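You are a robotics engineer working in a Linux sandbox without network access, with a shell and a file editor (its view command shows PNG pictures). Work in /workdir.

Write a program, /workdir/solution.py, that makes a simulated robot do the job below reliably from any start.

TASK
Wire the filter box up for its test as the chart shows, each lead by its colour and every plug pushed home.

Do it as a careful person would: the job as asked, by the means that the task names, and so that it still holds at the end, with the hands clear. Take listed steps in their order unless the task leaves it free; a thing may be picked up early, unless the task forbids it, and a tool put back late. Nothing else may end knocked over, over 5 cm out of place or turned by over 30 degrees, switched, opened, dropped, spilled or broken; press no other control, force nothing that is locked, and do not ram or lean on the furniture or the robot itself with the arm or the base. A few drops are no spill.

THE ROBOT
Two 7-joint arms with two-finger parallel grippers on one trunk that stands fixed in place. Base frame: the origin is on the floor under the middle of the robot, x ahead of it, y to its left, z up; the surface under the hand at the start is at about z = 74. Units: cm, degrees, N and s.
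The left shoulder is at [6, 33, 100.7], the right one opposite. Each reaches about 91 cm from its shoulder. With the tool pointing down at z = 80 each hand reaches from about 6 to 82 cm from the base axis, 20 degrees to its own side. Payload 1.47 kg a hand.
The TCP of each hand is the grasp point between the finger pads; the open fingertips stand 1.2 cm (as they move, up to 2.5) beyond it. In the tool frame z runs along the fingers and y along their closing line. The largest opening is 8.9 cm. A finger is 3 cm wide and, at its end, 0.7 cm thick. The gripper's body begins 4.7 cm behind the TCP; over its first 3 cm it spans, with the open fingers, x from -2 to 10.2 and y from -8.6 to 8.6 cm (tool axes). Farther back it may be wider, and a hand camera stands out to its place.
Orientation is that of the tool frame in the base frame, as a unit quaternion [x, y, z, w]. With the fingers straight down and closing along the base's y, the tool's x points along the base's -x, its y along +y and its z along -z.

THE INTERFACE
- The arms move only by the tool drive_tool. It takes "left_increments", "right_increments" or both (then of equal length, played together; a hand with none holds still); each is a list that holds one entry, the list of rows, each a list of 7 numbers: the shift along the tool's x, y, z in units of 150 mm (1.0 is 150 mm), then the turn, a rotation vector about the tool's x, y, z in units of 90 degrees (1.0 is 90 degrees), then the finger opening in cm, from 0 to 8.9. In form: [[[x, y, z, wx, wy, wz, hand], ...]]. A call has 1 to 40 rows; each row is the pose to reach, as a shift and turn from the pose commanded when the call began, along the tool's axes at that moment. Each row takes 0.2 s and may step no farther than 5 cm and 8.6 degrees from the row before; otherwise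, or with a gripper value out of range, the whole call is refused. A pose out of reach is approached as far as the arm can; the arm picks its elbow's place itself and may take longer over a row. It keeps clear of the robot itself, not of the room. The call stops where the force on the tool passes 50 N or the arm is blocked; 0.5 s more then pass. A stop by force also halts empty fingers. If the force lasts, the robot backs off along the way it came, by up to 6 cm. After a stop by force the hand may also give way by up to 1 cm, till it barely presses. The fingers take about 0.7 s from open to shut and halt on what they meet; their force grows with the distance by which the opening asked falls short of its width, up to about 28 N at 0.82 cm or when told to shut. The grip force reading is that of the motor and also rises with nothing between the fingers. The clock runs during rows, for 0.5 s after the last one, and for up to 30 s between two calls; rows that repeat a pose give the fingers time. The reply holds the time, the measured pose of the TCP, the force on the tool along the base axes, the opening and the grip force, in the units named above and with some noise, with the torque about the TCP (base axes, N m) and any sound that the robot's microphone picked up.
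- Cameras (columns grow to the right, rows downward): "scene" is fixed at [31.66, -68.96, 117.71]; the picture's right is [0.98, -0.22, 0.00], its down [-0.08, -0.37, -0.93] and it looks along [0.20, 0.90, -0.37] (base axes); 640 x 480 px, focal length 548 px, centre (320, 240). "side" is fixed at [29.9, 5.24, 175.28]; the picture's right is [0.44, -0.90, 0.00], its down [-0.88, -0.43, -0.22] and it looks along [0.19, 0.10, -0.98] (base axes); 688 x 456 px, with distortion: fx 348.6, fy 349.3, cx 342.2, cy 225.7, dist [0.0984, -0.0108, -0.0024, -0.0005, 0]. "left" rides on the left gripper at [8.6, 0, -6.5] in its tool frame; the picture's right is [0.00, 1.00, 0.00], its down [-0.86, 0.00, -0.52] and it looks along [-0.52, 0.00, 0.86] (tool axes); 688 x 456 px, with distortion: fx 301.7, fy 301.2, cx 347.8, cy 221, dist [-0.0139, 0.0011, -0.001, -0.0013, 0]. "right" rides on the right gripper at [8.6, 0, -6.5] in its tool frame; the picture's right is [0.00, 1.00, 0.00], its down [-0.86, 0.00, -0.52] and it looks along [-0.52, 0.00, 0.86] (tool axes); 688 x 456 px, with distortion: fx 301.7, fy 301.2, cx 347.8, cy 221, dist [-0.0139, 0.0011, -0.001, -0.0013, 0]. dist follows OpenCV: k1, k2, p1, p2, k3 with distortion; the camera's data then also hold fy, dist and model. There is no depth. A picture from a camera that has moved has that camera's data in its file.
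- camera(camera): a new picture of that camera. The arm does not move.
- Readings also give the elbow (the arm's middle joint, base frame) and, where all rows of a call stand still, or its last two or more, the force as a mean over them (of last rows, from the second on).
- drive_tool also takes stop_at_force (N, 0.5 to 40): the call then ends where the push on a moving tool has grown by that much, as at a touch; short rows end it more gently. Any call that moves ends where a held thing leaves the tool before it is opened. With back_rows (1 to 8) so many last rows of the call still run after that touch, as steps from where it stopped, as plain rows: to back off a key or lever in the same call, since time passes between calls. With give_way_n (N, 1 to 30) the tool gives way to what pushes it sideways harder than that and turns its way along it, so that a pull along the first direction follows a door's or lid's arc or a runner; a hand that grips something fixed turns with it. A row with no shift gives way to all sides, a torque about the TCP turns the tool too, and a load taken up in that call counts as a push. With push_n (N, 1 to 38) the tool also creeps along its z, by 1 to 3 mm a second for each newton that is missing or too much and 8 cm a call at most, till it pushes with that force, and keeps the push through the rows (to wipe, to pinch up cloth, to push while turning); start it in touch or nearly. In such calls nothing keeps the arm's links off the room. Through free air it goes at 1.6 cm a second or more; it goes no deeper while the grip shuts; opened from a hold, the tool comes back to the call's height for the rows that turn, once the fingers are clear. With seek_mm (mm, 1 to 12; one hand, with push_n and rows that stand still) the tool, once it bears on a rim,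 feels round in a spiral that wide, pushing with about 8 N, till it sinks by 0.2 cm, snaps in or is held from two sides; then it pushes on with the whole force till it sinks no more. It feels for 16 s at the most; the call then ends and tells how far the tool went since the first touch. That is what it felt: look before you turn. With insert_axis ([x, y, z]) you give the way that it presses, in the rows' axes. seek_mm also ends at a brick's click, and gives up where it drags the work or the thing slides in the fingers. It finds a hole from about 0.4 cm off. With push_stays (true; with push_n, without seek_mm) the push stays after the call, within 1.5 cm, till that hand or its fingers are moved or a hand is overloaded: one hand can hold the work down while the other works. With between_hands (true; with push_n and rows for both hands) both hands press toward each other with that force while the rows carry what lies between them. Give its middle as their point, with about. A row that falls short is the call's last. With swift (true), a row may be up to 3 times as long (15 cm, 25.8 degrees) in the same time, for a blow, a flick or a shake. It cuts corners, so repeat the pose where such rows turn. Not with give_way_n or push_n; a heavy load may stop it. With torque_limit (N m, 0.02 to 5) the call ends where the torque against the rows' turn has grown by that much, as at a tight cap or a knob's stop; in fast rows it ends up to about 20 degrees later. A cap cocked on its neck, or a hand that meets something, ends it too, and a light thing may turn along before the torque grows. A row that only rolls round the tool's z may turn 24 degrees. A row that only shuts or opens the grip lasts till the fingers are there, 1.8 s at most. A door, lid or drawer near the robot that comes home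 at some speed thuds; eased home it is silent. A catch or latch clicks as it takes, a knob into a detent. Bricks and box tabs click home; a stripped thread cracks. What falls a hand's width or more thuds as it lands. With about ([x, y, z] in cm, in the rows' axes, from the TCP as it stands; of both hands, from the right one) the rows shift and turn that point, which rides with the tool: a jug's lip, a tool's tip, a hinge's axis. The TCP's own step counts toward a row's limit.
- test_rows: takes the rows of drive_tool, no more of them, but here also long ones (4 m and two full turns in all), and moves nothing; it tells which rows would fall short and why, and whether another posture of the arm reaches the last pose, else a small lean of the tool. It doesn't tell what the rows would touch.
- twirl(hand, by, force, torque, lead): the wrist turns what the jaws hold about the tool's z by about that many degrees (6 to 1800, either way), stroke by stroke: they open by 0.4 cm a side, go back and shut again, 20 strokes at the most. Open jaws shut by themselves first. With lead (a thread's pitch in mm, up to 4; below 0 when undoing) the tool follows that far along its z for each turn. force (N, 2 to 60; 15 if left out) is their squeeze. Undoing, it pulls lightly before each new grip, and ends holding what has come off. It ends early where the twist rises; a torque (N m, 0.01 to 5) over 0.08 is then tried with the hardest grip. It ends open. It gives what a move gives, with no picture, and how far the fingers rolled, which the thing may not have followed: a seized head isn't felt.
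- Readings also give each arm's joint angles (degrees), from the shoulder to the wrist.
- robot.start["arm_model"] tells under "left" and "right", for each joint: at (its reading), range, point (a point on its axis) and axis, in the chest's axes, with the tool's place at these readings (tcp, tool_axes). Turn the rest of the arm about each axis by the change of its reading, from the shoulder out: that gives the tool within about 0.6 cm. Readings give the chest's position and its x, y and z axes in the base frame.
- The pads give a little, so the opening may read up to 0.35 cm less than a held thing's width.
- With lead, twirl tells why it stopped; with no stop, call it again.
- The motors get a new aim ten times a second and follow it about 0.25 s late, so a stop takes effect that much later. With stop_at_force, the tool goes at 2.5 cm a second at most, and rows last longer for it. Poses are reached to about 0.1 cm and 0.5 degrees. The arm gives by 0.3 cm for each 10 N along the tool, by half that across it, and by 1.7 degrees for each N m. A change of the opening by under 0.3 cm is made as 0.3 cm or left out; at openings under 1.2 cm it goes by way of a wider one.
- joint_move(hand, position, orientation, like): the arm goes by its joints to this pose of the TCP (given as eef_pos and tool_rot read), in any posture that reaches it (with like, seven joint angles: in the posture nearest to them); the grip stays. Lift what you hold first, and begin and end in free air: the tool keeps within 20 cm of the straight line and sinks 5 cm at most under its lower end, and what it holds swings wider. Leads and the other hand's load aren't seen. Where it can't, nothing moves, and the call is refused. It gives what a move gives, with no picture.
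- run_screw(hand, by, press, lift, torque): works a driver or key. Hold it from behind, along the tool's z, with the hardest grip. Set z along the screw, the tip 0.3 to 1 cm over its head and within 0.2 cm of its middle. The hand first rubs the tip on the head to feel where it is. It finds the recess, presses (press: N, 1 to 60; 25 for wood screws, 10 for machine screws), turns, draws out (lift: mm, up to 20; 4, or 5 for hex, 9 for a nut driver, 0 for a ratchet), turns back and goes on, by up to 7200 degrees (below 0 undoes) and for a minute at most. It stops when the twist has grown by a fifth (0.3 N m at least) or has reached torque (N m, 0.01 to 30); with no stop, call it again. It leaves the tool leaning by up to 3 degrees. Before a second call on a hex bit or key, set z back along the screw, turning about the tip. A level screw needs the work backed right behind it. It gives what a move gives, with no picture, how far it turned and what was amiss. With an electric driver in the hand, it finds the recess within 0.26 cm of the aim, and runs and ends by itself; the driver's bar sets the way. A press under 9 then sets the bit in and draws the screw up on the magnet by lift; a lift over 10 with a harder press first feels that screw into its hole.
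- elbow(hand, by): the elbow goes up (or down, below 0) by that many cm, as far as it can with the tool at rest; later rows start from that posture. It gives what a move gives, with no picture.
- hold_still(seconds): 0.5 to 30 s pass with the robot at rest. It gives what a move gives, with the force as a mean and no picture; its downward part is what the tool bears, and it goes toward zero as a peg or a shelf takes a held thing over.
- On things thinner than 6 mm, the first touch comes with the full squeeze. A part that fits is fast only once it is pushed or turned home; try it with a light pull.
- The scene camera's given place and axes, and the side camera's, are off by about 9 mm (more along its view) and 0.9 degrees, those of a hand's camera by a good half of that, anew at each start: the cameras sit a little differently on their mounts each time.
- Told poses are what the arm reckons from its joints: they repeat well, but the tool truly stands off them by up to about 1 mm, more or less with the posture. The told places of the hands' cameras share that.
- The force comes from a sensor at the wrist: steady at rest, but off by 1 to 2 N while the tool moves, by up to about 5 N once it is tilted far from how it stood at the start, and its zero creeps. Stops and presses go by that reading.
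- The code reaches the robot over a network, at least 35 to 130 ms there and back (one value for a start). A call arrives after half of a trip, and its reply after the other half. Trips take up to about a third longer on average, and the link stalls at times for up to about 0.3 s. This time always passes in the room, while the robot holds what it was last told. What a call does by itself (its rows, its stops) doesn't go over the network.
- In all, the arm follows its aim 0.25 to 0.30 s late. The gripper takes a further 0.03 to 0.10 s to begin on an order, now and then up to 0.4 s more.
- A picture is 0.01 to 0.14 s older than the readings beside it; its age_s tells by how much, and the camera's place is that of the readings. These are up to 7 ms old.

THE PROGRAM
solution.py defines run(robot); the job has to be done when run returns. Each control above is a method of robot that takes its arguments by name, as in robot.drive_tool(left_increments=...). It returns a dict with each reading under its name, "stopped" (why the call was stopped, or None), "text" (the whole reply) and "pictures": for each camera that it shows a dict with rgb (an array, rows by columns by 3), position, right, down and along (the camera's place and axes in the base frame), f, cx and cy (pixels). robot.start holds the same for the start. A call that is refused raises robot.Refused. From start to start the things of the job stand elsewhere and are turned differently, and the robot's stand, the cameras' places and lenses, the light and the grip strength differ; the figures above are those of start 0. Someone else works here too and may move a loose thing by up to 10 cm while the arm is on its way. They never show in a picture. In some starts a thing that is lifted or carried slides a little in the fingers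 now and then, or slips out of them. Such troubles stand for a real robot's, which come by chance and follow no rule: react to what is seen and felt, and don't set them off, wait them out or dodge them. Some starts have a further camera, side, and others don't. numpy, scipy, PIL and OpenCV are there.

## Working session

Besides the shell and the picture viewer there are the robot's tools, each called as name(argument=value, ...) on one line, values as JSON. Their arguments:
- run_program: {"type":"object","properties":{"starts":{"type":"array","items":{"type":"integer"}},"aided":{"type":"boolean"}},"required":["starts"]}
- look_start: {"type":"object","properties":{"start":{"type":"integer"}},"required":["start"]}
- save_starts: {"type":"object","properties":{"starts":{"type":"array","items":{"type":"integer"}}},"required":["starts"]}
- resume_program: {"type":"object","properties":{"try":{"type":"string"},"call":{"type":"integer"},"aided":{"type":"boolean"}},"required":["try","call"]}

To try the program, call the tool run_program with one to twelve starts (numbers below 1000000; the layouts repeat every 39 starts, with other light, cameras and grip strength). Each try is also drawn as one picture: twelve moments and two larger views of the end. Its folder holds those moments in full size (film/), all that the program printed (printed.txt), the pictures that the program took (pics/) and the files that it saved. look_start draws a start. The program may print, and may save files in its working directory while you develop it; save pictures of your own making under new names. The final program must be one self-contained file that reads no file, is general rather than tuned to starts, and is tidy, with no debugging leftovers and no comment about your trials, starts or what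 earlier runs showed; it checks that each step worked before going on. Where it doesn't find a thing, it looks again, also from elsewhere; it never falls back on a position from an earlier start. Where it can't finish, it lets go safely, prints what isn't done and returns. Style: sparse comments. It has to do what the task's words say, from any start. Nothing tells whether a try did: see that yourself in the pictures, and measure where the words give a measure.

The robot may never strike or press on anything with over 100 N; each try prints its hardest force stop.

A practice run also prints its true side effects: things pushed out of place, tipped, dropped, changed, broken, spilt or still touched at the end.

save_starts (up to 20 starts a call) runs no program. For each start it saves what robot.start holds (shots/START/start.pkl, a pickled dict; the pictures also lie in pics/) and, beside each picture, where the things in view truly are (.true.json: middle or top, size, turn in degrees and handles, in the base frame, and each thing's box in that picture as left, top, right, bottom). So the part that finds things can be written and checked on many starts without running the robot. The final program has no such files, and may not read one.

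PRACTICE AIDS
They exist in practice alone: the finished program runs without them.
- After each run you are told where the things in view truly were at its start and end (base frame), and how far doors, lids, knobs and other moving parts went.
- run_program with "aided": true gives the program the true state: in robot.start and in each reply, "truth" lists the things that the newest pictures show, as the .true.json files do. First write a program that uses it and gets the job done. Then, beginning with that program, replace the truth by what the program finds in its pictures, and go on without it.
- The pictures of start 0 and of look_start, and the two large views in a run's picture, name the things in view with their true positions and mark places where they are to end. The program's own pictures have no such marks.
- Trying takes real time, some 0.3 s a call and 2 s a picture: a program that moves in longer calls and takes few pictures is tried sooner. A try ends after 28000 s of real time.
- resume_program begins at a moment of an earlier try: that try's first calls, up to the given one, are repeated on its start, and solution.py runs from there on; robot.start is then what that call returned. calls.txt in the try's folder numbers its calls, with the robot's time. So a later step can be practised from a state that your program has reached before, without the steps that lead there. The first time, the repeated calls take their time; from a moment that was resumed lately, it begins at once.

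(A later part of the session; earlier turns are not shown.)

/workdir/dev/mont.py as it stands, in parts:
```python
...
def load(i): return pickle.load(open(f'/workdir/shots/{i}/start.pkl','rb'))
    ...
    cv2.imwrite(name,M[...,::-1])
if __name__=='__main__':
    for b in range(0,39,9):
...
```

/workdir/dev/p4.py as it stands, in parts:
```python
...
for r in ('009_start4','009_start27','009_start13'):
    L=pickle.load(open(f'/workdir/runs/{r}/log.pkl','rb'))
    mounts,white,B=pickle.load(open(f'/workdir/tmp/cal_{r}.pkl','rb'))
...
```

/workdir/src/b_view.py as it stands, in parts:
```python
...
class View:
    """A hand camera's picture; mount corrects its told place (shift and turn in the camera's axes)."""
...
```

```bash
cd /workdir && cat runs/012_start0/printed.txt | cut -c1-220; ls runs/012_start0 runs/012_start0/pics | head -80
```

```text
[1|0] found scope [60.7  5.8 78.2] 1
[1|0] found filter [60.5 23.6 78.2] 1
[1|0] found generator [ 61.  -12.8  78.2] 1
[1|0] found supply [58.6 36.1 78.2] 0
[11|4] travel left [48. 25. 85.] as is 100.0 best 0.1 [  50.46  -32.53  -39.6   153.69  -63.17   28.48 -119.76]
[23|9] travel right [ 48. -10.  88.] as is 100.0 best 0.1 [ 107.24  -25.03  -75.92  126.47  -19.37   50.14 -154.31]
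[32|12] cal 71 [0.46 1.1  1.94] {'left': array([-0.19, -0.54,  0.41, -0.02, -0.55,  0.65]), 'right': array([ 0.25,  0.02,  1.28, -1.04,  0.13,  0.61])} 73.93869404854611 [146.86 140.94 122.56] [149.53 135.07 115.46]
[32|12] box scope [61.99  6.04 78.14] -0.3 err [-0.06  0.04] -0.3
[32|12] box filter [62.08 24.08 78.14] -0.1 err [0.08 0.08] -0.1
[32|12] box generator [ 61.99 -12.52  78.14] -0.1 err [ 0.04 -0.02] -0.1
[32|12] box supply [60.49 36.81 78.14] 8.0 err [0.13 0.14] -0.0
[32|12] travel left [47. 49. 96.] as is 1.0 best 0.0 [  60.6   -35.24  -71.59  126.48  -37.14   65.39 -162.99]
[39|12] travel right [ 48.  15. 112.] as is 101.1 best 0.1 [ 109.16   25.85  -64.57   87.35   -9.17   54.99 -123.93]
[43|13] chart {('generator', 'SYNC'): 'blue', ('generator', 'OUT'): 'green', ('scope', 'TRIG'): 'blue', ('scope', 'CH A'): 'yellow', ('filter', 'IN'): 'green', ('filter', 'OUT'): 'yellow', ('filter', '9V'): 'red', ('supp
[46|14] loose y(52,21,21) y(55,15,21) g(53,-3,0) g(53,4,1) b(46,-15,27) b(42,-8,26)
[50|15] loose r(56,36,18) r(59,29,15) y(55,15,20) y(52,21,19) g(53,-3,0) g(53,4,0) b(46,-15,27) b(42,-8,26)
[50|15] rank [(('generator', 'OUT'), 0.0, 0.01), (('generator', 'SYNC'), 0.0, 0.04), (('scope', 'CH A'), 0.0, 0.07)]
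[50|15] hands [(1.6, 'left', -0.0), (0.1, 'right', -0.0)]
[50|15] == ('generator', 'OUT') green [53.  -3.  74.6] 0 right -0.0
[50|15] travel right [50. -3. 85.] as is 1.2 best 0.1 [  72.19    5.89  -36.27  116.46   -7.32   46.86 -139.26]
[54|16] hover [52.8  -2.92 74.64] y0 p0.0 m0.90 err [-0.1   0.08 -0.06] 0 tilt 90
[58|16] down [ 0.05 -0.07 -0.01] [-0.2 -0.7  0.3]
[59|17] shut w1.40 [52.8  -2.93 74.53] y0 p-0.6 m0.81 err [-0.1   0.07 -0.17] 0 tilt 90
[62|17] carry True [-0.7 -0.3  0.1]
[62|18] held [55.91 -4.01 80.58] y0 p-0.3 m0.85 err [-0.19  0.09 -0.12] 0 tilt 91
[64|18] carry True [-0.1 -0.2  0.1]
[64|19] held [ 55.86 -12.89  80.65] y0 p0.3 m0.81 err [-0.14  0.03 -0.15] 0 tilt 91
[64|19] box generator [ 61.87 -12.44  78.14] 0.1 err [-0.08  0.06] 0.1
[66|20] held [58.14 -8.45 78.16] y0 p0.2 m0.82 err [-0.16  0.05 -0.14] 0 tilt 91
[66|20] hole [-0.1  -0.05  0.  ] 0.92
[70|20] mouth True 0.31 [-1.09  0.04 -0.02] [-2.6  0.6 -0.9]
[73|20]   > r stopped in row 15 (right hand): the force on the tool changed by as much as was asked; the commanded pose now lies on the row's line, as far along as the tool got
[73|20] push 1.49 [ 0.09  0.09 -0.05] [-2.7  1.2  0.1] heard: snap
[78|22] loose r(56,36,18) r(59,29,15) y(52,21,21) y(55,15,21) g(53,5,24) b(42,-9,27) b(46,-15,27)
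[78|22] rank [(('generator', 'SYNC'), 0.01, 0.03), (('scope', 'CH A'), 0.0, 0.08), (('filter', '9V'), 0.0, 0.13)]
[78|22] hands [(3.7, 'left', -0.0), (0.1, 'right', -0.0)]
[78|22] == ('generator', 'SYNC') blue [ 45.7 -14.9  74.6] 27 right -0.0
[78|22] travel right [ 43. -16.  85.] as is 101.5 best 0.1 [  92.44  -44.77  -59.55  140.22  -48.4    58.67 -146.81]
[82|23] hover [ 45.67 -14.87  74.64] y27 p0.0 m0.93 err [-0.05  0.12 -0.06] 0 tilt 90
[87|23] down [ 0.04  0.09 -0.05] [-0.1 -0.1  0.8]
[88|24] shut w1.44 [ 45.62 -14.76  74.56] y27 p-0.3 m0.86 err [-0.    0.09 -0.14] 0 tilt 90
[92|24] carry True [-0.8  0.2  0.8]
[92|25] held [ 55.87 -19.8   80.6 ] y0 p-0.0 m0.81 err [-0.03  0.08 -0.2 ] 0 tilt 90
[94|25] carry True [-0.1 -0.6  0.4]
[94|26] held [ 55.87 -11.1   80.63] y0 p0.2 m0.81 err [-0.03 -0.02 -0.17] -1 tilt 90
[94|26] FAILED ('generator', 'SYNC')
[99|28] loose r(56,36,18) r(59,29,15) y(52,21,21) y(55,15,21) g(53,5,28) b(42,-8,50) b(56,-10,46)
[99|28] rank [(('scope', 'CH A'), 0.0, 0.43), (('filter', '9V'), 0.0, 0.48), (('supply', '9V'), 0.0, 0.51)]
[99|28] hands [(0.4, 'left', -0.0), (2.4, 'right', -0.0)]
[99|28] == ('scope', 'CH A') yellow [54.7 14.5 74.6] 21 left -0.0
[102|28] travel left [52. 14. 85.] as is 0.9 best 0.1 [  60.68   -0.12  -33.93  121.6   -14.83   49.35 -122.96]
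[106|29] hover [54.69 14.68 74.64] y20 p0.0 m0.93 err [ 0.11  0.14 -0.06] 0 tilt 90
[110|29] down [-0.02  0.03 -0.02] [0.4 0.1 0.3]
[112|30] shut w1.40 [54.62 14.86 74.6 ] y20 p-0.8 m0.83 err [ 0.18  0.18 -0.1 ] 0 tilt 90
[115|30] carry True [0. 0. 0.]
[115|31] held [56.05 16.14 80.69] y0 p-0.1 m0.80 err [ 0.15  0.24 -0.11] 0 tilt 91
[117|31] carry True [0.  0.2 0.2]
[117|32] held [56.09  7.14 80.62] y0 p-0.1 m0.79 err [ 0.09  0.24 -0.08] 0 tilt 91
[117|32] FAILED ('scope', 'CH A')
[122|34] loose r(56,36,18) r(59,29,18) y(56,7,0) y(52,21,19) g(53,5,25) b(42,-8,51) b(56,-10,47)
[122|34] rank [(('filter', '9V'), 0.0, 0.47), (('supply', '9V'), 0.0, 0.5), (('filter', 'OUT'), 0.0, 0.56)]
[122|34] hands [(0.1, 'left', -0.0)]
[122|34] == ('filter', '9V') red [58.5 29.2 74.6] 18 left -0.0
[122|34] travel left [56. 28. 85.] as is 1.5 best 0.1 [  93.69  -16.55  -81.72  123.42  -31.64   49.59 -132.24]
[127|35] hover [58.56 29.23 74.64] y17 p0.0 m0.93 err [ 0.18  0.15 -0.06] 0 tilt 90
[131|35] down [0.03 0.   0.05] [ 0.6 -0.1  0.6]
[132|36] shut w1.40 [58.52 29.37 74.63] y17 p-0.9 m0.80 err [ 0.15  0.2  -0.07] 0 tilt 90
[135|36] carry True [ 0.2 -0.2 -0.2]
[135|37] held [56.17 24.34 80.67] y0 p-0.1 m0.84 err [ 0.17  0.24 -0.03] 0 tilt 91
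[137|37] carry True [0.  0.2 0. ]
[137|38] held [56.23 33.37 80.69] y0 p0.6 m0.83 err [ 0.13  0.17 -0.01] 0 tilt 91
[137|38] box filter [62.14 24.08 78.14] -0.2 err [0.14 0.08] -0.2
[140|39] held [58.34 28.91 78.08] y0 p-0.4 m0.83 err [ 0.24  0.21 -0.02] 0 tilt 91
[140|39] hole [0.11 0.06 0.  ] 0.86
[144|39]   > l stopped in row 8 (left hand): the force on the tool changed by as much as was asked; the commanded pose now lies on the row's line, as far along as the tool got
[144|39] mouth False 0.24 [-0.76  0.03  0.03] [-0.9  0.4 -0.1]
[148|39]   > l the left tool went since the first touch: [0.88, 0.03, 0.17] / stopped in row 3 (left hand): it sank and bears again, or is held from two sides; the commanded pose is now the measured one
[148|39] seek 1.21 [0.21 0.07 0.19] [-0.8  1.  -0.5] heard: snap
[153|41] loose r(56,36,10) y(56,7,0) y(52,21,18) g(53,5,27) b(42,-8,51) b(56,-10,47)
[153|41] rank [(('supply', '9V'), 0.0, 0.42), (('filter', 'OUT'), 0.0, 0.43), (('filter', 'IN'), 0.0, 0.75)]
[153|41] hands [(0.0, 'left', -0.0)]
[153|41] == ('supply', '9V') red [56.3 35.9 74.6] 10 left -0.0
[153|41] travel left [54. 35. 85.] as is 100.2 best 0.0 [  78.65  -30.55  -73.17  128.45  -42.65   52.96 -141.5 ]
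[157|42] hover [56.36 35.89 74.64] y9 p0.0 m0.93 err [ 0.1   0.16 -0.06] 0 tilt 90
[162|42] down [ 0.   -0.1  -0.03] [ 0.3 -0.1  0.6]
[164|43] shut w1.40 [56.34 35.99 74.67] y9 p-0.9 m0.82 err [ 0.1   0.25 -0.03] 0 tilt 90
[167|43] carry True [0.1 0.4 0.2]
[167|44] held [55.18 31.53 80.71] y8 p2.0 m0.81 err [0.12 0.22 0.01] 0 tilt 93
[169|44] carry True [ 0.5 -0.2  0.3]
[169|45] held [54.   40.38 80.64] y8 p0.1 m0.82 err [0.04 0.19 0.04] 0 tilt 91
[169|45] FAILED ('supply', '9V')
[174|47] loose r(57,41,25) y(52,21,18) g(53,5,27) b(42,-8,51) b(56,-10,47)
[174|47] rank [(('filter', 'OUT'), 0.0, 0.44), (('filter', 'IN'), 0.0, 0.8), (('supply', '9V'), 0.0, 0.88)]
[174|47] hands [(0.2, 'left', -0.0), (107.7, 'right', -0.0)]
[174|47] == ('filter', 'OUT') yellow [52.2 21.3 74.6] 19 left -0.0
[174|47] travel left [50. 20. 85.] as is 1.0 best 0.2 [ -37.55  -17.79   54.2   133.02    7.97   45.45 -149.34]
[179|48] hover [52.19 21.38 74.64] y18 p0.0 m0.94 err [ 0.12  0.16 -0.06] 0 tilt 90
[183|48] down [-0.01  0.04 -0.03] [ 0.4 -0.2  0.5]
[185|49] shut w1.40 [52.12 21.58 74.61] y18 p-2.1 m0.82 err [ 0.14  0.15 -0.09] 0 tilt 89
[187|49] carry True [0.6 0.  0.2]
[187|50] held [56.22 19.61 80.66] y0 p0.1 m0.81 err [ 0.12  0.21 -0.04] 0 tilt 91
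[187|50] box filter [62.07 24.3  78.14] -0.6 err [-0.03  0.3 ] -0.6
[190|51] held [58.24 24.38 78.12] y0 p-0.3 m0.82 err [ 0.14  0.18 -0.08] 0 tilt 91
[190|51] hole [ 0.05 -0.12  0.  ] 0.95
[193|51] mouth True 0.33 [-1.07  0.02 -0.03] [-1.8  0.9 -1.5]
[197|51]   > l stopped in row 16 (left hand): the force on the tool changed by as much as was asked; the commanded pose now lies on the row's line, as far along as the tool got
[197|51] push 1.54 [ 0.14  0.03 -0.02] [-4.9  1.1  1.1] heard: snap
[200|52] travel left [45. 24. 96.] as is 1.1 best 0.1 [-106.69   26.71  125.96  133.35  -25.48   62.58 -146.33]
[204|53] loose r(57,41,28) y(56,7,-29) g(53,5,27) b(42,-8,51) b(56,-10,47)
[204|53] rank [(('filter', 'IN'), 0.13, 0.58), (('supply', '9V'), 0.0, 0.95), (('scope', 'CH A'), 0.01, 0.95)]
[204|53] hands [(0.1, 'left', -0.0), (6.4, 'right', -0.0)]
[204|53] == ('filter', 'IN') green [53.2  4.8 74.6] 27 left -0.0
[206|53] travel left [51.  4. 85.] as is 1.3 best 0.1 [-25.85  23.97  73.34 108.1  -41.42  65.96 -89.76]
[210|54] hover [53.16  4.97 74.64] y26 p0.0 m0.93 err [ 0.18  0.16 -0.06] 0 tilt 90
[215|54] down [ 0.03 -0.05 -0.13] [0.6 0.1 0.2]
[216|55] shut w1.40 [53.1   5.09 74.6 ] y26 p-1.7 m0.90 err [ 0.14  0.21 -0.1 ] 0 tilt 90
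[220|55] carry True [ 0.7 -0.1  0.3]
[220|56] held [56.   15.07 80.57] y0 p-0.1 m0.87 err [ 0.1   0.17 -0.03] 0 tilt 91
[222|56] carry True [ 0.2 -0.7 -0.1]
[222|57] held [56.17 23.98 80.69] y-1 p0.1 m0.83 err [ 0.16  0.2  -0.01] 0 tilt 91
[222|57] box filter [62.22 24.1  78.14] -0.5 err [0.12 0.1 ] -0.5
[224|58] held [58.43 19.43 78.09] y0 p0.4 m0.84 err [ 0.13  0.23 -0.11] 0 tilt 91
[224|58] hole [-0.18  0.09  0.  ] 0.94
[228|58] mouth True 0.27 [-1.13 -0.02 -0.04] [-2.  -0.5 -1.3]
[232|58]   > l stopped in row 16 (left hand): the force on the tool changed by as much as was asked; the commanded pose now lies on the row's line, as far along as the tool got
[232|58] push 1.49 [ 0.09 -0.02 -0.02] [-2.4  0.3 -0.5] heard: snap
[237|60] loose r(57,41,27) y(56,7,-28) b(57,-11,27) b(50,5,49)
[237|60] rank [(('scope', 'TRIG'), 0.49, 0.95), (('scope', 'CH A'), 0.0, 1.41), (('supply', '9V'), 0.0, 1.44)]
[237|60] hands [(0.1, 'left', -0.0), (109.3, 'right', -0.0)]
[237|60] == ('scope', 'TRIG') blue [50.1  4.6 74.6] 50 left -0.0
[237|60] travel left [48.  3. 85.] as is 0.9 best 0.1 [-96.31 -14.24 133.8  106.83  -5.36  62.87 -89.21]
[241|61] hover [50.02  4.7  74.64] y49 p0.0 m0.93 err [ 0.03  0.09 -0.06] 0 tilt 90
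[246|61] down [ 0.   -0.01 -0.01] [ 0.7 -0.6  0.2]
[247|62] shut w1.40 [49.89  4.81 74.68] y49 p-0.3 m0.84 err [ 0.09  0.18 -0.02] 0 tilt 91
[251|62] carry True [ 0.5 -0.6 -0.1]
[251|63] held [56.16  4.97 80.67] y0 p0.2 m0.81 err [ 0.06  0.17 -0.03] 0 tilt 91
[253|63] carry True [ 0.2 -0.4 -0.1]
[253|64] held [56.11 -3.89 80.65] y0 p-0.2 m0.80 err [0.11 0.21 0.05] 0 tilt 91
[253|64] FAILED ('scope', 'TRIG')
[259|66] loose r(57,41,27) y(56,7,-27) b(57,-11,-13) b(58,-4,-16)
[259|66] rank [(('scope', 'TRIG'), 0.11, 1.13), (('generator', 'SYNC'), 0.51, 1.14), (('scope', 'CH A'), 0.0, 1.16)]
[259|66] hands [(0.5, 'left', 0.0), (0.5, 'right', 0.0)]
[259|66] == ('scope', 'TRIG') blue [57.7 -4.  74.6] -17 right 0.0
[263|66] travel right [55. -3. 85.] as is 2.0 best 0.1 [  44.79   14.04  -10.71  104.03  -11.38   53.25 -122.47]
[268|67] hover [57.5  -4.03 74.64] y-17 p0.0 m0.92 err [-0.05  0.03 -0.06] 0 tilt 90
[272|67] down [-0.04 -0.09 -0.04] [-0.6  0.2  0.4]
[273|68] shut w1.40 [57.49 -4.07 74.52] y-17 p-0.9 m0.87 err [-0.05 -0.01 -0.18] 0 tilt 89
[276|68] carry True [-0.2 -0.1  0.1]
[276|69] held [56.43 -4.04 80.69] y1 p0.0 m0.84 err [-0.06  0.04 -0.21] 0 tilt 90
[278|69] carry True [-0.7  0.   0.1]
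[278|70] held [55.98  4.93 80.59] y0 p-0.1 m0.82 err [-0.02  0.03 -0.21] 0 tilt 90
[278|70] FAILED ('scope', 'TRIG')
[283|72] loose r(57,41,27) y(56,7,-26) b(57,-11,-13) b(57,5,11)
[283|72] rank [(('scope', 'CH A'), 0.0, 1.01), (('supply', '9V'), 0.0, 1.12), (('generator', 'SYNC'), 0.49, 1.16)]
[283|72] hands [(0.5, 'left', 0.0), (2.0, 'right', 0.0)]
[283|72] == ('scope', 'CH A') yellow [56.3  6.8 74.6] -26 left 0.0
[287|72] travel left [54.  8. 85.] as is 1.5 best 0.2 [ -43.85   14.95   75.52  117.39  -21.61   45.38 -163.66]
[290|73] hover [56.29  6.86 74.64] y-28 p0.0 m0.93 err [ 0.06  0.17 -0.06] 0 tilt 90
[295|73]   > l stopped in row 12 (left hand): the force on the tool changed by as much as was asked; the commanded pose now lies on the row's line, as far along as the tool got
[295|73] down [ 0.02 -0.01  0.4 ] [ 0.5 -0.7  0.1]
[296|73] FAILED ('scope', 'CH A')
[296|73] travel left [45.  8. 96.] as is 100.2 best 0.1 [   6.58   -3.13   26.34  122.02   -0.29   58.27 -146.93]
[300|74] loose r(57,41,27) y(56,7,-25) b(57,-11,-13) b(57,5,10)
[300|74] rank [(('supply', '9V'), 0.0, 1.13), (('generator', 'SYNC'), 0.51, 1.18), (('scope', 'CH A'), 0.0, 1.53)]
[300|74] hands [(0.1, 'left', -0.0)]
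[300|74] == ('supply', '9V') red [56.6 41.1 74.6] 28 left -0.0
[300|74] travel left [54. 40. 85.] as is 101.0 best 0.1 [ -57.9    -8.16   50.32  128.5     1.47   42.66 -160.13]
[304|75] hover [56.46 41.11 74.64] y27 p0.0 m0.93 err [ 0.09  0.15 -0.06] 0 tilt 90
[308|75] down [-0.02  0.03  0.03] [ 0.7 -0.6  0.4]
[310|76] shut w1.40 [56.37 41.28 74.63] y27 p-1.3 m0.81 err [-0.    0.19 -0.07] 1 tilt 90
[313|76] carry True [ 0.8 -0.8  0.1]
[313|77] held [53.95 40.48 80.65] y8 p0.1 m0.82 err [-0.01  0.19  0.05] 0 tilt 91
[315|77] carry True [ 0.5 -0.6  0.1]
[315|78] held [55.2  31.53 80.62] y8 p0.3 m0.82 err [0.05 0.23 0.02] 0 tilt 91
[315|78] FAILED ('supply', '9V')
[318|79] travel left [45. 31. 96.] as is 1.4 best 0.1 [  47.45  -22.63  -40.01  135.92  -17.19   59.88 -162.26]
[322|80] loose r(58,33,-3) y(56,7,-29) b(57,5,13) b(57,-11,-13)
[322|80] rank [(('generator', 'SYNC'), 0.51, 1.26), (('supply', '9V'), 0.0, 1.53), (('scope', 'CH A'), 0.0, 1.6)]
[322|80] hands [(3.3, 'left', 0.0), (0.3, 'right', 0.0)]
[322|80] == ('generator', 'SYNC') blue [ 57.1 -11.2  74.6] -13 right 0.0
[326|81] hover [ 57.01 -11.16  74.64] y-12 p0.0 m0.92 err [-0.08  0.1  -0.06] 0 tilt 90
[330|81] down [-0.01 -0.03 -0.02] [-0.5  0.2  1.7]
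[331|82] shut w1.40 [ 57.01 -11.15  74.53] y-12 p-0.4 m0.86 err [-0.09  0.1  -0.17] 0 tilt 90
[334|82] carry True [-0.7 -0.3  0.3]
[334|83] held [ 55.83 -10.87  80.61] y0 p0.3 m0.80 err [-0.07  0.03 -0.09] 0 tilt 90
[336|83] carry True [-0.9  0.2  0.5]
[336|84] held [ 55.93 -19.98  80.63] y0 p-0.7 m0.85 err [-0.07  0.02 -0.17] 0 tilt 90
[336|84] box generator [ 62.1  -12.35  78.14] -0.4 err [0.05 0.15] -0.4
[338|85] held [ 58.34 -15.27  78.16] y0 p0.4 m0.82 err [-0.06  0.03 -0.14] 0 tilt 91
[338|85] hole [-0.2  -0.07  0.  ] 0.93
[342|85]   > r stopped in row 7 (right hand): the force on the tool changed by as much as was asked; the commanded pose now lies on the row's line, as far along as the tool got
[342|85] mouth False 0.11 [-1.29  0.04 -0.05] [0.  0.6 0. ]
[345|85]   > r the right tool went since the first touch: [1.03, -0.01, 0.13] / stopped in row 3 (right hand): it sank and bears again, or is held from two sides; the commanded pose is now the measured one
[345|85] seek 1.41 [0.01 0.06 0.09] [-0.3 -0.4 -0.1] heard: snap
[350|87] loose r(58,33,-3) y(56,7,-27) b(57,5,40)
[350|87] rank [(('scope', 'TRIG'), 0.08, 1.16), (('scope', 'CH A'), 0.12, 1.2), (('supply', '9V'), 0.0, 1.25)]
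[350|87] hands [(0.4, 'left', -0.0), (0.5, 'right', -0.0)]
[350|87] == ('scope', 'TRIG') blue [56.9  5.3 74.6] 40 left -0.0
[356|88] hover [56.88  5.45 74.64] y39 p0.0 m0.93 err [ 0.08  0.18 -0.06] 0 tilt 90
[361|88]   > l stopped in row 12 (left hand): the force on the tool changed by as much as was asked; the commanded pose now lies on the row's line, as far along as the tool got
[361|88] down [ 0.07 -0.1   0.5 ] [ 0.7 -0.9  0.5]
[362|88] FAILED ('scope', 'TRIG')
[364|89] loose r(58,33,-6) y(56,7,-27) b(57,5,37)
[364|89] rank [(('scope', 'CH A'), 0.12, 1.14), (('supply', '9V'), 0.0, 1.18), (('scope', 'TRIG'), 0.08, 1.59)]
[364|89] hands [(0.5, 'left', 0.0), (2.4, 'right', 0.0)]
[364|89] == ('scope', 'CH A') yellow [56.2  6.9 74.6] -27 left 0.0
[364|89] travel left [54.  8. 85.] as is 100.4 best 0.5 [ -46.93   18.09   79.49  117.33  -25.86   46.51 -161.46]
[369|90] hover [56.37  6.87 74.64] y-28 p0.0 m0.93 err [ 0.13  0.22 -0.06] 0 tilt 90
[374|90] down [ 0.02 -0.06  0.01] [ 0.8 -0.6 -0.4]
[375|91] shut w1.40 [56.46  7.04 74.63] y-28 p-1.0 m0.80 err [ 0.13  0.19 -0.07] 0 tilt 90
[379|91] carry True [ 0.8 -0.8 -0.6]
[379|92] held [55.96  7.14 80.63] y0 p-0.3 m0.80 err [ 0.16  0.24 -0.07] 0 tilt 91
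[381|92] carry True [ 0.8 -0.9 -0.7]
[381|93] held [56.06 16.19 80.55] y0 p0.3 m0.79 err [ 0.16  0.19 -0.05] 0 tilt 91
[381|93] FAILED ('scope', 'CH A')
[386|95] loose r(58,33,-2) y(59,10,-21) b(57,5,39)
[386|95] rank [(('supply', '9V'), 0.0, 1.06), (('scope', 'CH A'), 0.0, 1.53), (('scope', 'TRIG'), 0.01, 1.55)]
[386|95] hands [(0.3, 'left', 0.0)]
[386|95] == ('supply', '9V') red [58.2 33.  74.6] -3 left 0.0
[386|95] travel left [56. 33. 85.] as is 1.5 best 0.3 [  81.24  -20.73  -76.93  126.42  -28.34   46.15 -162.82]
[391|96] hover [58.4  33.07 74.64] y-4 p0.0 m0.94 err [ 0.29  0.19 -0.06] 0 tilt 90
[396|96] down [-0.05  0.01  0.  ] [ 0.8 -0.7 -0.3]
[397|97] shut w1.40 [58.41 33.25 74.68] y-4 p-0.3 m0.79 err [ 0.2   0.16 -0.02] 0 tilt 90
[400|97] carry True [ 0.9 -0.8 -0.5]
[400|98] held [55.15 31.49 80.65] y7 p-0.1 m0.85 err [ 0.21  0.27 -0.05] 0 tilt 90
[402|98] carry True [ 0.7 -0.5 -0.5]
[402|99] held [53.97 40.5  80.61] y7 p-0.4 m0.83 err [ 0.22  0.27 -0.09] 0 tilt 90
[402|99] FAILED ('supply', '9V')
[407|101] loose r(56,41,25) y(59,9,-24) b(57,5,39)
[407|101] rank [(('supply', '9V'), 0.0, 1.51), (('scope', 'CH A'), 0.0, 1.61), (('scope', 'TRIG'), 0.01, 1.63)]
[407|101] hands [(0.0, 'left', -0.0)]
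[407|101] == ('supply', '9V') red [55.7 41.5 74.6] 25 left -0.0
[407|101] travel left [53. 40. 85.] as is 100.1 best 0.0 [  62.29  -17.5   -65.87  129.15  -29.46   47.33 -140.98]
[410|102] hover [55.61 41.48 74.64] y26 p0.0 m0.94 err [ 0.07  0.01 -0.06] 0 tilt 90
[415|102] down [-0.01 -0.06  0.01] [ 0.7 -1.  -0.3]
[416|103] shut w1.40 [55.56 41.58 74.64] y26 p-0.9 m0.82 err [ 0.11  0.24 -0.06] 0 tilt 90
[419|103] carry True [ 0.7 -0.6 -0.4]
[419|104] held [53.86 40.42 80.66] y8 p-0.5 m0.82 err [ 0.11  0.21 -0.04] 0 tilt 91
[422|104] carry True [ 0.9 -1.  -0.3]
[422|105] held [55.15 31.54 80.59] y8 p0.4 m0.83 err [ 0.09  0.23 -0.01] 0 tilt 91
[422|105] FAILED ('supply', '9V')
[425|106] travel left [45. 31. 96.] as is 1.2 best 0.1 [  49.35  -22.8   -41.74  135.56  -17.91   60.04 -161.72]
[429|107] loose r(58,34,2) y(59,10,-24) b(57,5,39)
[429|107] rank [(('scope', 'CH A'), 0.0, 1.58), (('scope', 'TRIG'), 0.01, 1.6), (('supply', '9V'), 0.0, 2.02)]
[429|107] hands [(0.6, 'left', 0.0), (2.5, 'right', 0.0)]
[429|107] == ('scope', 'CH A') yellow [58.7  9.5 74.6] -25 left 0.0
[429|107] travel left [56. 11. 85.] as is 1.5 best 0.6 [ -41.11   15.41   69.21  115.27  -20.72   45.57 -166.18]
[434|108] hover [58.9   9.61 74.64] y-23 p0.0 m0.93 err [ 0.15  0.15 -0.06] 0 tilt 90
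[439|108] down [ 0.02 -0.01  0.11] [ 0.3 -0.8 -0.3]
[440|109] shut w1.40 [58.98  9.8  74.66] y-23 p-0.4 m0.79 err [ 0.09  0.24 -0.04] 0 tilt 90
[443|109] carry True [ 0.7 -0.7 -0.6]
[443|110] held [56.01  7.16 80.64] y0 p-0.4 m0.81 err [ 0.11  0.28 -0.06] 0 tilt 91
[445|110] carry True [ 0.7 -1.3 -0.6]
[445|111] held [56.09 16.17 80.62] y0 p-0.1 m0.80 err [ 0.09  0.27 -0.08] 0 tilt 91
[445|111] FAILED ('scope', 'CH A')
[450|113] loose r(58,33,2) y(59,14,-3) b(57,5,39)
[450|113] rank [(('scope', 'TRIG'), 0.0, 1.59), (('scope', 'CH A'), 0.05, 2.06), (('supply', '9V'), 0.0, 2.11)]
[450|113] hands [(0.1, 'left', -0.0), (0.9, 'right', -0.0)]
[450|113] == ('scope', 'TRIG') blue [56.9  5.4 74.6] 39 left -0.0
[454|114] hover [56.95  5.49 74.64] y39 p0.0 m0.93 err [ 0.16  0.17 -0.06] 0 tilt 90
[458|114] down [ 0.07 -0.04  0.02] [ 0.8 -0.9 -0.1]
[459|115] shut w1.40 [56.88  5.57 74.58] y39 p-0.7 m0.84 err [ 0.24  0.22 -0.12] 0 tilt 90
[463|115] carry True [ 1.  -1.1 -0.4]
[463|116] held [56.01  5.02 80.65] y0 p-0.1 m0.82 err [ 0.21  0.22 -0.05] 0 tilt 91
[465|116] carry True [ 1.  -0.8 -0.5]
[465|117] held [56.1  -3.87 80.66] y0 p0.3 m0.80 err [ 0.2   0.23 -0.04] 0 tilt 91
[465|117] FAILED ('scope', 'TRIG')
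[470|119] loose r(58,33,2) y(59,14,-2) b(59,-3,15)
[470|119] rank [(('scope', 'TRIG'), 0.07, 2.13), (('scope', 'CH A'), 0.05, 2.18), (('supply', '9V'), 0.0, 2.25)]
[470|119] hands [(0.4, 'left', -0.0), (0.4, 'right', -0.0)]
[470|119] == ('scope', 'TRIG') blue [58.9 -2.7 74.6] 15 left -0.0
[473|120] hover [58.88 -2.47 74.64] y16 p0.0 m0.93 err [ 0.08  0.16 -0.06] 0 tilt 90
[477|120] down [ 0.06 -0.01 -0.01] [ 1.1 -0.9 -0.2]
[478|121] shut w1.40 [58.81 -2.25 74.64] y16 p-0.8 m0.84 err [ 0.12  0.2  -0.06] 0 tilt 90
[481|121] carry True [ 1.5 -0.5 -0.4]
[481|122] held [56.07 -4.14 80.63] y0 p-0.3 m0.81 err [ 0.07  0.26 -0.07] 0 tilt 91
[483|122] carry True [ 1.2 -1.  -0.6]
[483|123] held [56.15  5.06 80.55] y0 p0.0 m0.81 err [ 0.16  0.24 -0.05] 0 tilt 91
[483|123] box scope [62.01  6.06 78.14] -0.2 err [-0.04  0.06] -0.2
[485|124] held [58.21  0.42 78.19] y0 p0.2 m0.83 err [ 0.11  0.22 -0.11] 0 tilt 91
[485|124] hole [0.04 0.04 0.  ] 0.93
[489|124] mouth True 0.36 [-1.04  0.08 -0.04] [-1.3  0.8 -0.8]
[493|124]   > l stopped in row 16 (left hand): the force on the tool changed by as much as was asked; the commanded pose now lies on the row's line, as far along as the tool got
[493|124] push 1.64 [ 0.24 -0.02 -0.04] [-0.9  0.5 -0.3] heard: snap
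[497|126] loose r(58,33,2) y(59,14,-2)
[497|126] rank [(('scope', 'CH A'), 0.05, 2.1), (('supply', '9V'), 0.0, 2.16)]
[497|126] hands [(0.0, 'left', 0.0), (2.7, 'right', 0.0)]
[497|126] == ('scope', 'CH A') yellow [59.3 13.8 74.6] -2 left 0.0
[497|126] travel left [57. 14. 85.] as is 100.0 best 0.0 [ -46.38   15.3    73.08  115.85  -27.51   48.43 -141.36]
[501|127] hover [59.27 13.72 74.64] y-3 p0.0 m0.92 err [ 0.07  0.09 -0.06] 0 tilt 90
[505|127] down [-0.02 -0.06  0.01] [ 0.6 -0.8 -0.1]
[506|128] shut w1.40 [59.28 13.86 74.68] y-3 p-1.1 m0.79 err [ 0.07  0.23 -0.02] 0 tilt 90
[509|128] carry True [ 1.4 -0.8 -0.7]
[509|129] held [56.07 16.14 80.69] y0 p-0.4 m0.80 err [-0.03  0.24 -0.01] 0 tilt 91
[511|129] carry True [ 0.8 -0.5 -0.3]
[511|130] held [56.23  7.17 80.61] y1 p-0.2 m0.80 err [0.03 0.25 0.01] 0 tilt 91
[511|130] FAILED ('scope', 'CH A')
[516|132] loose r(58,33,1) y(58,6,-31)
[516|132] rank [(('supply', '9V'), 0.0, 2.1), (('scope', 'CH A'), 0.01, 2.51)]
[516|132] hands [(0.1, 'left', -0.0)]
[516|132] == ('supply', '9V') red [57.7 33.4 74.6] 2 left -0.0
[516|132] travel left [55. 33. 85.] as is 100.4 best 0.1 [ -99.15   23.15  104.32  126.98  -32.91   47.82 -154.58]
[520|133] hover [57.69 33.53 74.64] y0 p0.0 m0.93 err [ 0.09  0.2  -0.06] 0 tilt 90
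[524|133] down [0.06 0.04 0.01] [ 0.9 -0.8 -0.3]
[525|134] shut w1.40 [57.68 33.76 74.7 ] y0 p-0.8 m0.82 err [0.08 0.13 0.  ] 0 tilt 90
[528|134] carry True [ 0.9 -0.5 -0.7]
[528|135] held [55.25 31.62 80.6 ] y7 p-0.3 m0.83 err [ 0.1   0.22 -0.  ] 0 tilt 91
[530|135] carry True [ 0.6 -0.3 -0.2]
[530|136] held [53.96 40.4  80.57] y8 p0.2 m0.81 err [ 0.1   0.19 -0.03] 0 tilt 91
[530|136] FAILED ('supply', '9V')
[535|138] loose r(56,42,27)
[535|138] rank [(('supply', '9V'), 0.0, 2.5)]
[535|138] hands [(0.0, 'left', -0.0)]
[535|138] == ('supply', '9V') red [55.9 41.6 74.6] 28 left -0.0
[539|139] hover [55.84 41.72 74.64] y29 p0.0 m0.93 err [ 0.08  0.11 -0.06] 0 tilt 90
[544|139] down [-0.06 -0.02  0.06] [ 0.8 -0.5 -0.3]
[545|140] shut w1.40 [55.75 41.87 74.62] y29 p-0.8 m0.84 err [ 0.12  0.15 -0.08] 0 tilt 90
[549|140] carry True [ 0.7 -0.4 -0.7]
[549|141] held [53.93 40.45 80.73] y8 p2.3 m0.81 err [0.08 0.25 0.03] 0 tilt 93
[551|141] carry True [ 0.5 -0.1 -0.7]
[551|142] held [55.12 31.55 80.61] y8 p-0.1 m0.83 err [0.17 0.24 0.01] 0 tilt 91
[551|142] FAILED ('supply', '9V')
[555|144] loose r(58,33,0) y(58,6,-34)
[555|144] rank [(('scope', 'CH A'), 0.01, 2.59), (('supply', '9V'), 0.0, 3.02)]
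[555|144] hands [(0.1, 'left', 0.0), (2.5, 'right', 0.0)]
[555|144] == ('scope', 'CH A') yellow [57.9  6.2 74.6] -34 left 0.0
[555|144] travel left [56.  8. 85.] as is 1.0 best 0.1 [ -44.9    32.9    82.51  111.59  -40.93   53.75 -160.25]
[560|145] hover [58.03  6.36 74.64] y-32 p0.0 m0.91 err [ 0.05  0.16 -0.06] 0 tilt 89
[564|145] down [-0.    0.03 -0.02] [ 0.2 -0.3 -0.7]
[565|146] shut w1.40 [58.15  6.53 74.63] y-32 p-2.0 m0.78 err [ 0.01  0.23 -0.07] 0 tilt 89
[569|146] carry True [ 0.4 -0.4 -0.5]
[569|147] held [56.2   7.04 80.7 ] y0 p2.2 m0.78 err [0.   0.24 0.  ] 0 tilt 94
[571|147] carry True [ 0.8 -0.7 -0.6]
[571|148] held [55.94 16.1  80.62] y0 p0.1 m0.79 err [0.04 0.18 0.02] 0 tilt 91
[571|148] FAILED ('scope', 'CH A')
[576|150] loose r(58,33,0) y(60,15,0)
[576|150] rank [(('scope', 'CH A'), 0.13, 3.13), (('supply', '9V'), 0.0, 3.18)]
[576|150] hands [(0.1, 'left', 0.0), (2.9, 'right', 0.0)]
[576|150] == ('scope', 'CH A') yellow [59.7 14.7 74.6] 0 left 0.0
[579|151] hover [59.77 14.84 74.64] y0 p0.0 m0.92 err [ 0.17  0.24 -0.06] 0 tilt 89
[583|151] down [ 0.09 -0.03  0.06] [ 0.7 -0.2 -0.3]
[584|152] shut w1.40 [59.77 15.01 74.66] y0 p-1.4 m0.78 err [ 0.07  0.21 -0.04] 0 tilt 89
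[587|152] carry True [ 1.3 -0.4 -0.9]
[587|153] held [56.14 16.25 80.63] y0 p0.1 m0.78 err [0.04 0.25 0.03] 0 tilt 91
[589|153] carry True [ 0.8  0.  -0.7]
[589|154] held [56.08  7.15 80.66] y0 p-0.2 m0.77 err [ 0.09  0.22 -0.04] 0 tilt 91
[589|154] FAILED ('scope', 'CH A')
[594|156] loose r(58,33,0) y(58,7,-26)
Not plugged in: scope CH A, supply 9V
END clock 596 real 678
runs/012_start0:
calls.txt
film
film.png
log.pkl
pics
printed.txt
solution.py

runs/012_start0/pics:
000_left.json
000_left.png
000_right.json
000_right.png
000_scene.json
000_scene.png
000_side.json
000_side.png
002_right.json
002_right.png
004_left.json
004_left.png
007_left.json
007_left.png
010_left.json
010_left.png
013_left.json
013_left.png
017_left.json
017_left.png
020_left.json
020_left.png
022_right.json
022_right.png
024_right.json
024_right.png
028_right.json
028_right.png
033_right.json
033_right.png
035_right.json
035_right.png
037_right.json
037_right.png
045_right.json
045_right.png
047_right.json
047_right.png
050_left.json
050_left.png
053_right.json
053_right.png
058_right.json
058_right.png
062_right.json
062_right.png
064_right.json
064_right.png
067_right.json
067_right.png
074_right.json
074_right.png
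076_right.json
076_right.png
080_right.json
080_right.png
085_right.json
085_right.png
089_right.json
089_right.png
091_right.json
091_right.png
095_right.json
095_right.png
097_right.json
097_right.png
102_left.json
102_left.png
107_left.json
107_left.png
```

```bash
cd /workdir && cat dev/lib.py dev/mont.py; cat > dev/runlog.py <<'EOF'
import pickle, glob, os, sys, numpy as np, cv2
from lib import *
class Run:
    def __init__(s, d):
        s.d = glob.glob('/workdir/runs/%s*' % d)[0] if not os.path.isdir(d) else d
        s.meta = pickle.load(open(s.d + '/log.pkl', 'rb'))
        fs = [f for f in glob.glob(s.d + '/pics/*.png') if not os.path.basename(f).startswith('000_')]
        s.files = sorted(fs, key=lambda f: int(os.path.basename(f).split('_')[0]))
    def img(s, k): return cv2.imread(s.files[k])
    def view(s, k):
        p = dict(s.meta[k]); p['rgb'] = s.img(k)[..., ::-1]
        return View(p, p['mount'], p['white'])
def montage(ims, cols, path, flip=False):
    ims = [cv2.rotate(i, cv2.ROTATE_180) if flip else i for i in ims]
    while len(ims) % cols: ims.append(np.zeros_like(ims[0]))
    cv2.imwrite(path, np.vstack([np.hstack(ims[i:i + cols]) for i in range(0, len(ims), cols)]))
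if __name__ == '__main__':
    r = Run(sys.argv[1]); ks = [int(a) for a in sys.argv[2:]]
    ims = []
    for k in ks:
        im = cv2.rotate(r.img(k), cv2.ROTATE_180) if False else r.img(k)
        cv2.putText(im, str(k), (5, 22), 0, 0.8, (255, 0, 255), 2); ims.append(im)
    montage(ims, 2 if len(ims) > 1 else 1, '/workdir/tmp/m.png')
EOF
cd dev && python runlog.py 012 141 142 147 148 25 26 && python -c "
from runlog import *
r=Run('012'); print(len(r.meta), len(r.files))"
```

```text
import glob,pickle,sys,time,json
sys.path.insert(0,'/workdir/dev')
exec(compile(''.join(open(f).read() for f in sorted(glob.glob('/workdir/src/*.py'))),'sol','exec'))
from mont import mont,load
TN={'supply':'power unit','filter':'filter box','scope':'oscilloscope','generator':'signal generator'}
def true_box(T,name):
    for t in T:
        if t['name']==TN[name]:
            yaw=t['yaw']+90; d=6.0 if t['size'][1]<12.5 else 5.55
            return Box(name,np.r_[(np.array(t['centre'])-d*heading(yaw))[:2],78.2],yaw)
import pickle, cv2, numpy as np, sys
def load(i): return pickle.load(open(f'/workdir/shots/{i}/start.pkl','rb'))
def mont(ims, cols, name, scale=1):
    h=max(i.shape[0] for i in ims); w=max(i.shape[1] for i in ims)
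    rows=(len(ims)+cols-1)//cols
    M=np.zeros((rows*h,cols*w,3),np.uint8)
    for k,i in enumerate(ims):
        M[(k//cols)*h:(k//cols)*h+i.shape[0],(k%cols)*w:(k%cols)*w+i.shape[1]]=i
    if scale!=1: M=cv2.resize(M,None,fx=scale,fy=scale,interpolation=cv2.INTER_AREA if scale<1 else cv2.INTER_CUBIC)
    cv2.imwrite(name,M[...,::-1])
if __name__=='__main__':
    for b in range(0,39,9):
        ims=[]
        for i in range(b,min(b+9,39)):
            im=load(i)['pictures']['scene']['rgb'].copy()
            cv2.putText(im,str(i),(10,30),0,1,(255,255,0),2)
            ims.append(im)
        mont(ims,3,f'/workdir/tmp/scene{b}.png')
157 157
```

View /workdir/tmp/m.png

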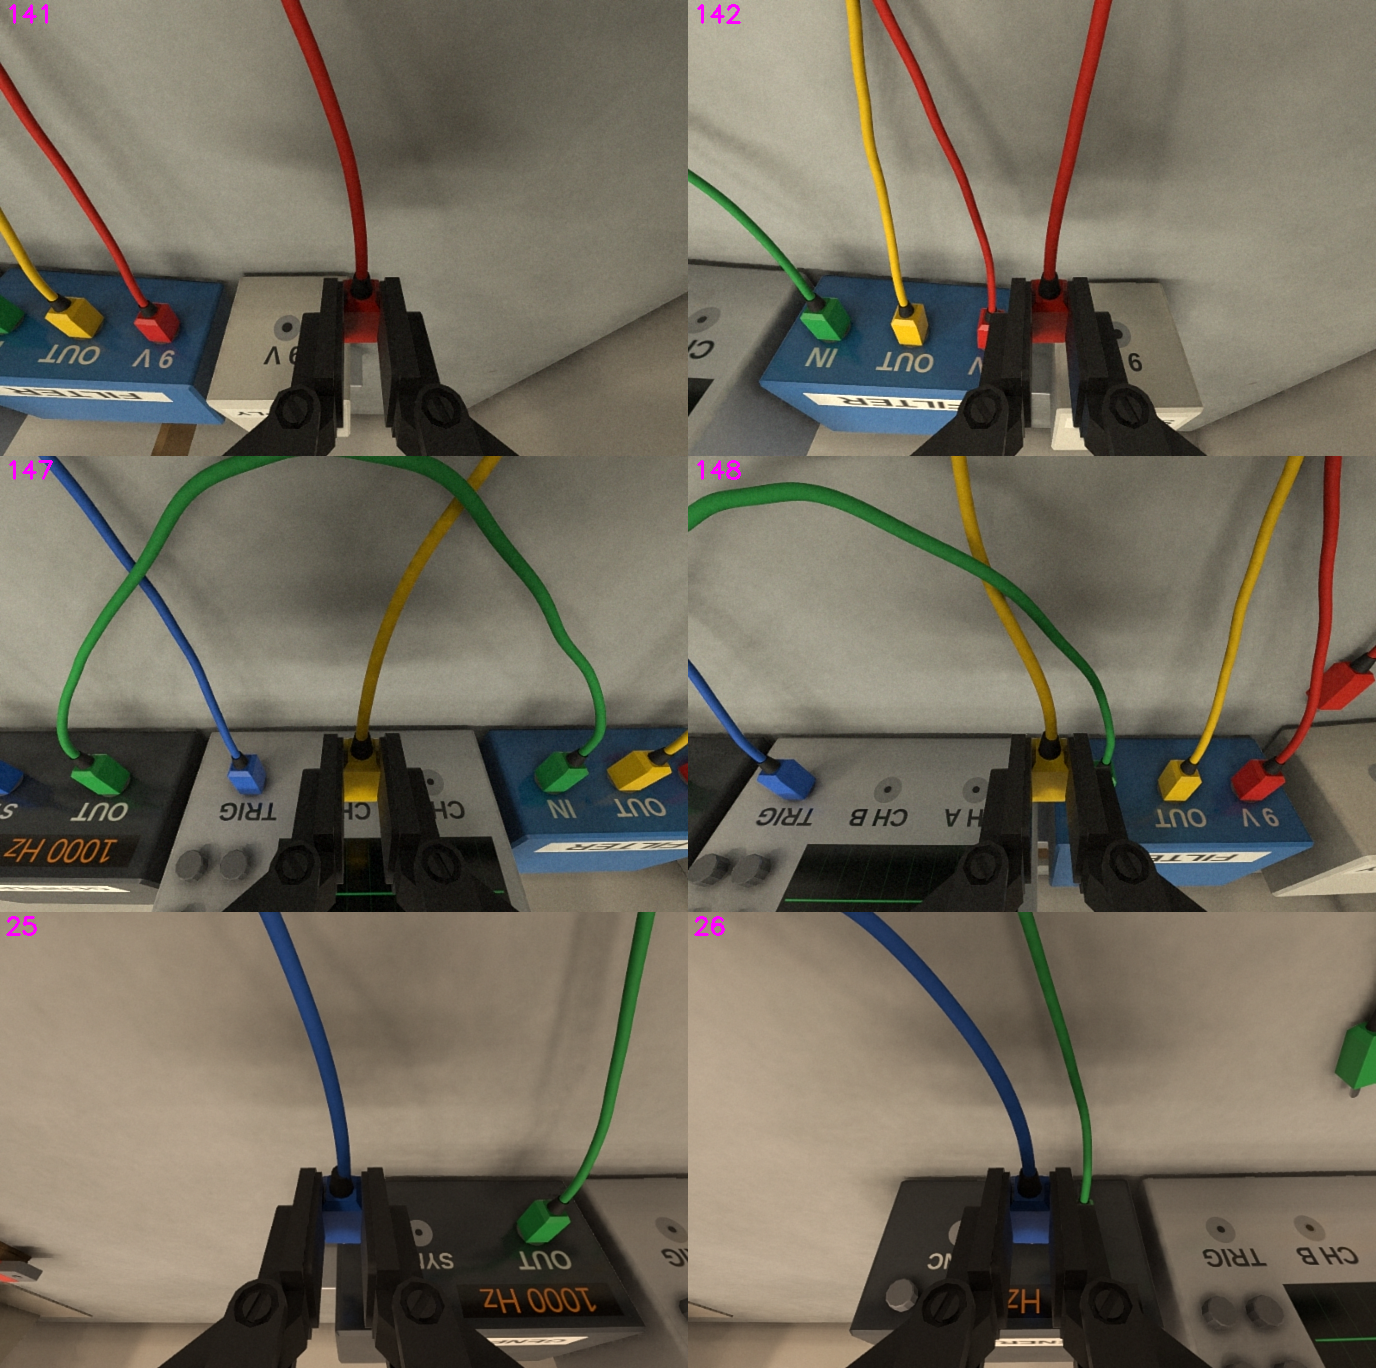

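```bash
cd /workdir && head -c 2500 tmp/all.txt; echo; python - <<'EOF'
import json,glob,collections
import numpy as np
d=collections.defaultdict(list)
for i in range(39):
    seen={}
    for f in glob.glob(f'/workdir/shots/{i}/pics/*.true.json'):
        for t in json.load(open(f)) if isinstance(json.load(open(f)),list) else json.load(open(f)).get('things',[]):
            seen[t['name']]=t
    fb=seen.get('filter box')
    if not fb: continue
    c=np.array(fb['centre'])
    for n,t in seen.items():
        if 'plug' in n or 'lead' in n: continue
        p=np.array(t.get('centre',t.get('top',[0,0,0])))
        d[n].append(np.r_[p[:2]-c[:2]+[6,0],p[2],t.get('size',[0,0,0])])
for n,v in d.items():
    try:
        v=np.array(v); print(n,len(v),'min',v.min(0).round(0),'max',v.max(0).round(0))
    except Exception as e: print(n,len(v),v[0])
EOF
```

```text
0 ['scene', 'right', 'left', 'side'] [38.17, 26.17, 106.96] [45.25, -9.67, 104.48] [-0.01, -0.0, 100.68] 301.7 (456, 688, 3)
     power unit (66.3, 37.5, 78.2) [8.0, 12.0, 8.5] -82.0
     filter box (68.0, 24.0, 77.7) [15.0, 12.0, 7.5] -90.0
     oscilloscope (67.6, 6.0, 80.7) [19.0, 12.9, 13.5] -90.0
     signal generator (67.5, -12.5, 78.7) [16.0, 12.9, 9.5] -90.0
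     [('red', 54.9, 35.5, -72.0, 4.8), ('red', 57.1, 28.6, -72.0, 4.8), ('yel', 51.0, 20.8, -70.0, 5.2), ('yel', 53.5, 14.1, -70.0, 5.2), ('gre', 51.7, 4.2, -90.0, 5.2), ('gre', 51.7, -3.0, -90.0, 5.2), ('blu', 41.3, -9.1, -63.0, 5.2), ('blu', 44.7, -15.5, -63.0, 5.2)]
1 ['scene', 'right', 'left', 'side'] [40.96, 21.54, 107.18] [38.72, -5.88, 111.78] [-0.02, 0.0, 100.69] 301.7 (456, 688, 3)
     power unit (68.0, 31.5, 78.2) [8.0, 12.0, 8.5] -90.0
     filter box (68.0, 19.0, 77.7) [15.0, 12.0, 7.5] -90.0
     oscilloscope (67.5, 1.0, 80.7) [19.0, 12.9, 13.5] -90.0
     [('red', 56.5, 30.2, -92.0, 4.8), ('red', 56.2, 23.0, -92.0, 4.8), ('yel', 56.1, 19.5, -95.0, 5.2), ('yel', 55.5, 12.3, -95.0, 5.2), ('gre', 45.7, 5.6, -64.0, 5.2), ('gre', 48.7, -0.9, -67.0, 5.2), ('blu', 49.8, -15.5, -120.0, 5.2), ('blu', 46.1, -21.7, -120.0, 5.2)]
2 ['scene', 'right', 'left', 'side'] [42.17, 42.87, 110.66] [50.87, -1.27, 105.25] [-0.0, -0.0, 100.69] 301.7 (456, 688, 3)
     power unit (58.0, 36.5, 78.2) [8.0, 12.0, 8.5] -90.0
     filter box (58.0, 24.0, 77.7) [15.0, 12.0, 7.5] -90.0
     oscilloscope (57.6, 6.0, 80.7) [19.0, 12.9, 13.5] -90.0
     signal generator (57.5, -12.5, 78.7) [16.0, 12.9, 9.5] -90.0
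     [('red', 43.1, 44.3, -60.0, 4.8), ('red', 46.6, 38.0, -60.0, 4.8), ('yel', 39.0, 25.2, -95.0, 5.2), ('yel', 38.8, 20.5, -96.0, 5.2), ('gre', 42.6, 4.5, -73.0, 5.2), ('gre', 44.6, -2.3, -75.0, 5.2), ('blu', 45.8, -9.0, -100.0, 5.2), ('blu', 45.4, -15.4, -101.0, 5.2)]
3 ['scene', 'right', 'left', 'side'] [45.45, 8.68, 104.24] [39.88, -23.33, 110.2] [-0.01, 0.0, 100.69] 301.7 (456, 688, 3)
     power unit (57.2, 18.5, 78.2) [8.0, 12.0, 8.5] -79.0
     filter box (58.0, 4.0, 77.7) [15.0, 12.0, 7.5] -90.0
     oscilloscope (57.5, -14.0, 80.7) [19.0, 12.9, 13.5] -90.0
     signal generator (56.7, -33.5, 78.7) [16.0, 12.9, 9.5] -91.0
     [('red', 44.4, 18.5, -122.0, 4.8), ('red', 40.6, 12.4, -122.0, 4.8), ('yel', 45.0, -0.3, -77.0, 5.2), ('yel', 46.6, -7.3, -77.0, 5.2), ('gre', 44.1, -14.9, -99.0, 5.2), ('gre', 42.7, -22.0, -101.0, 5.2), ('blu', 43.1, -27.5, -95.0, 5.2), ('blu', 42.4, -34.7, -95.0, 5.2)]
4
signal generator 28 min [  4. -38.  79.  16.  13.  10.] max [  6. -36.  79.  16.  13.  10.]
oscilloscope 33 min [  6. -18.  81.  19.  13.  14.] max [  6. -18.  81.  19.  13.  14.]
power unit 32 min [ 3. 12. 78.  8. 12.  8.] max [ 6. 14. 78.  8. 12.  8.]
filter box 33 min [ 6.  0. 78. 15. 12.  8.] max [ 6.  0. 78. 15. 12.  8.]
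```

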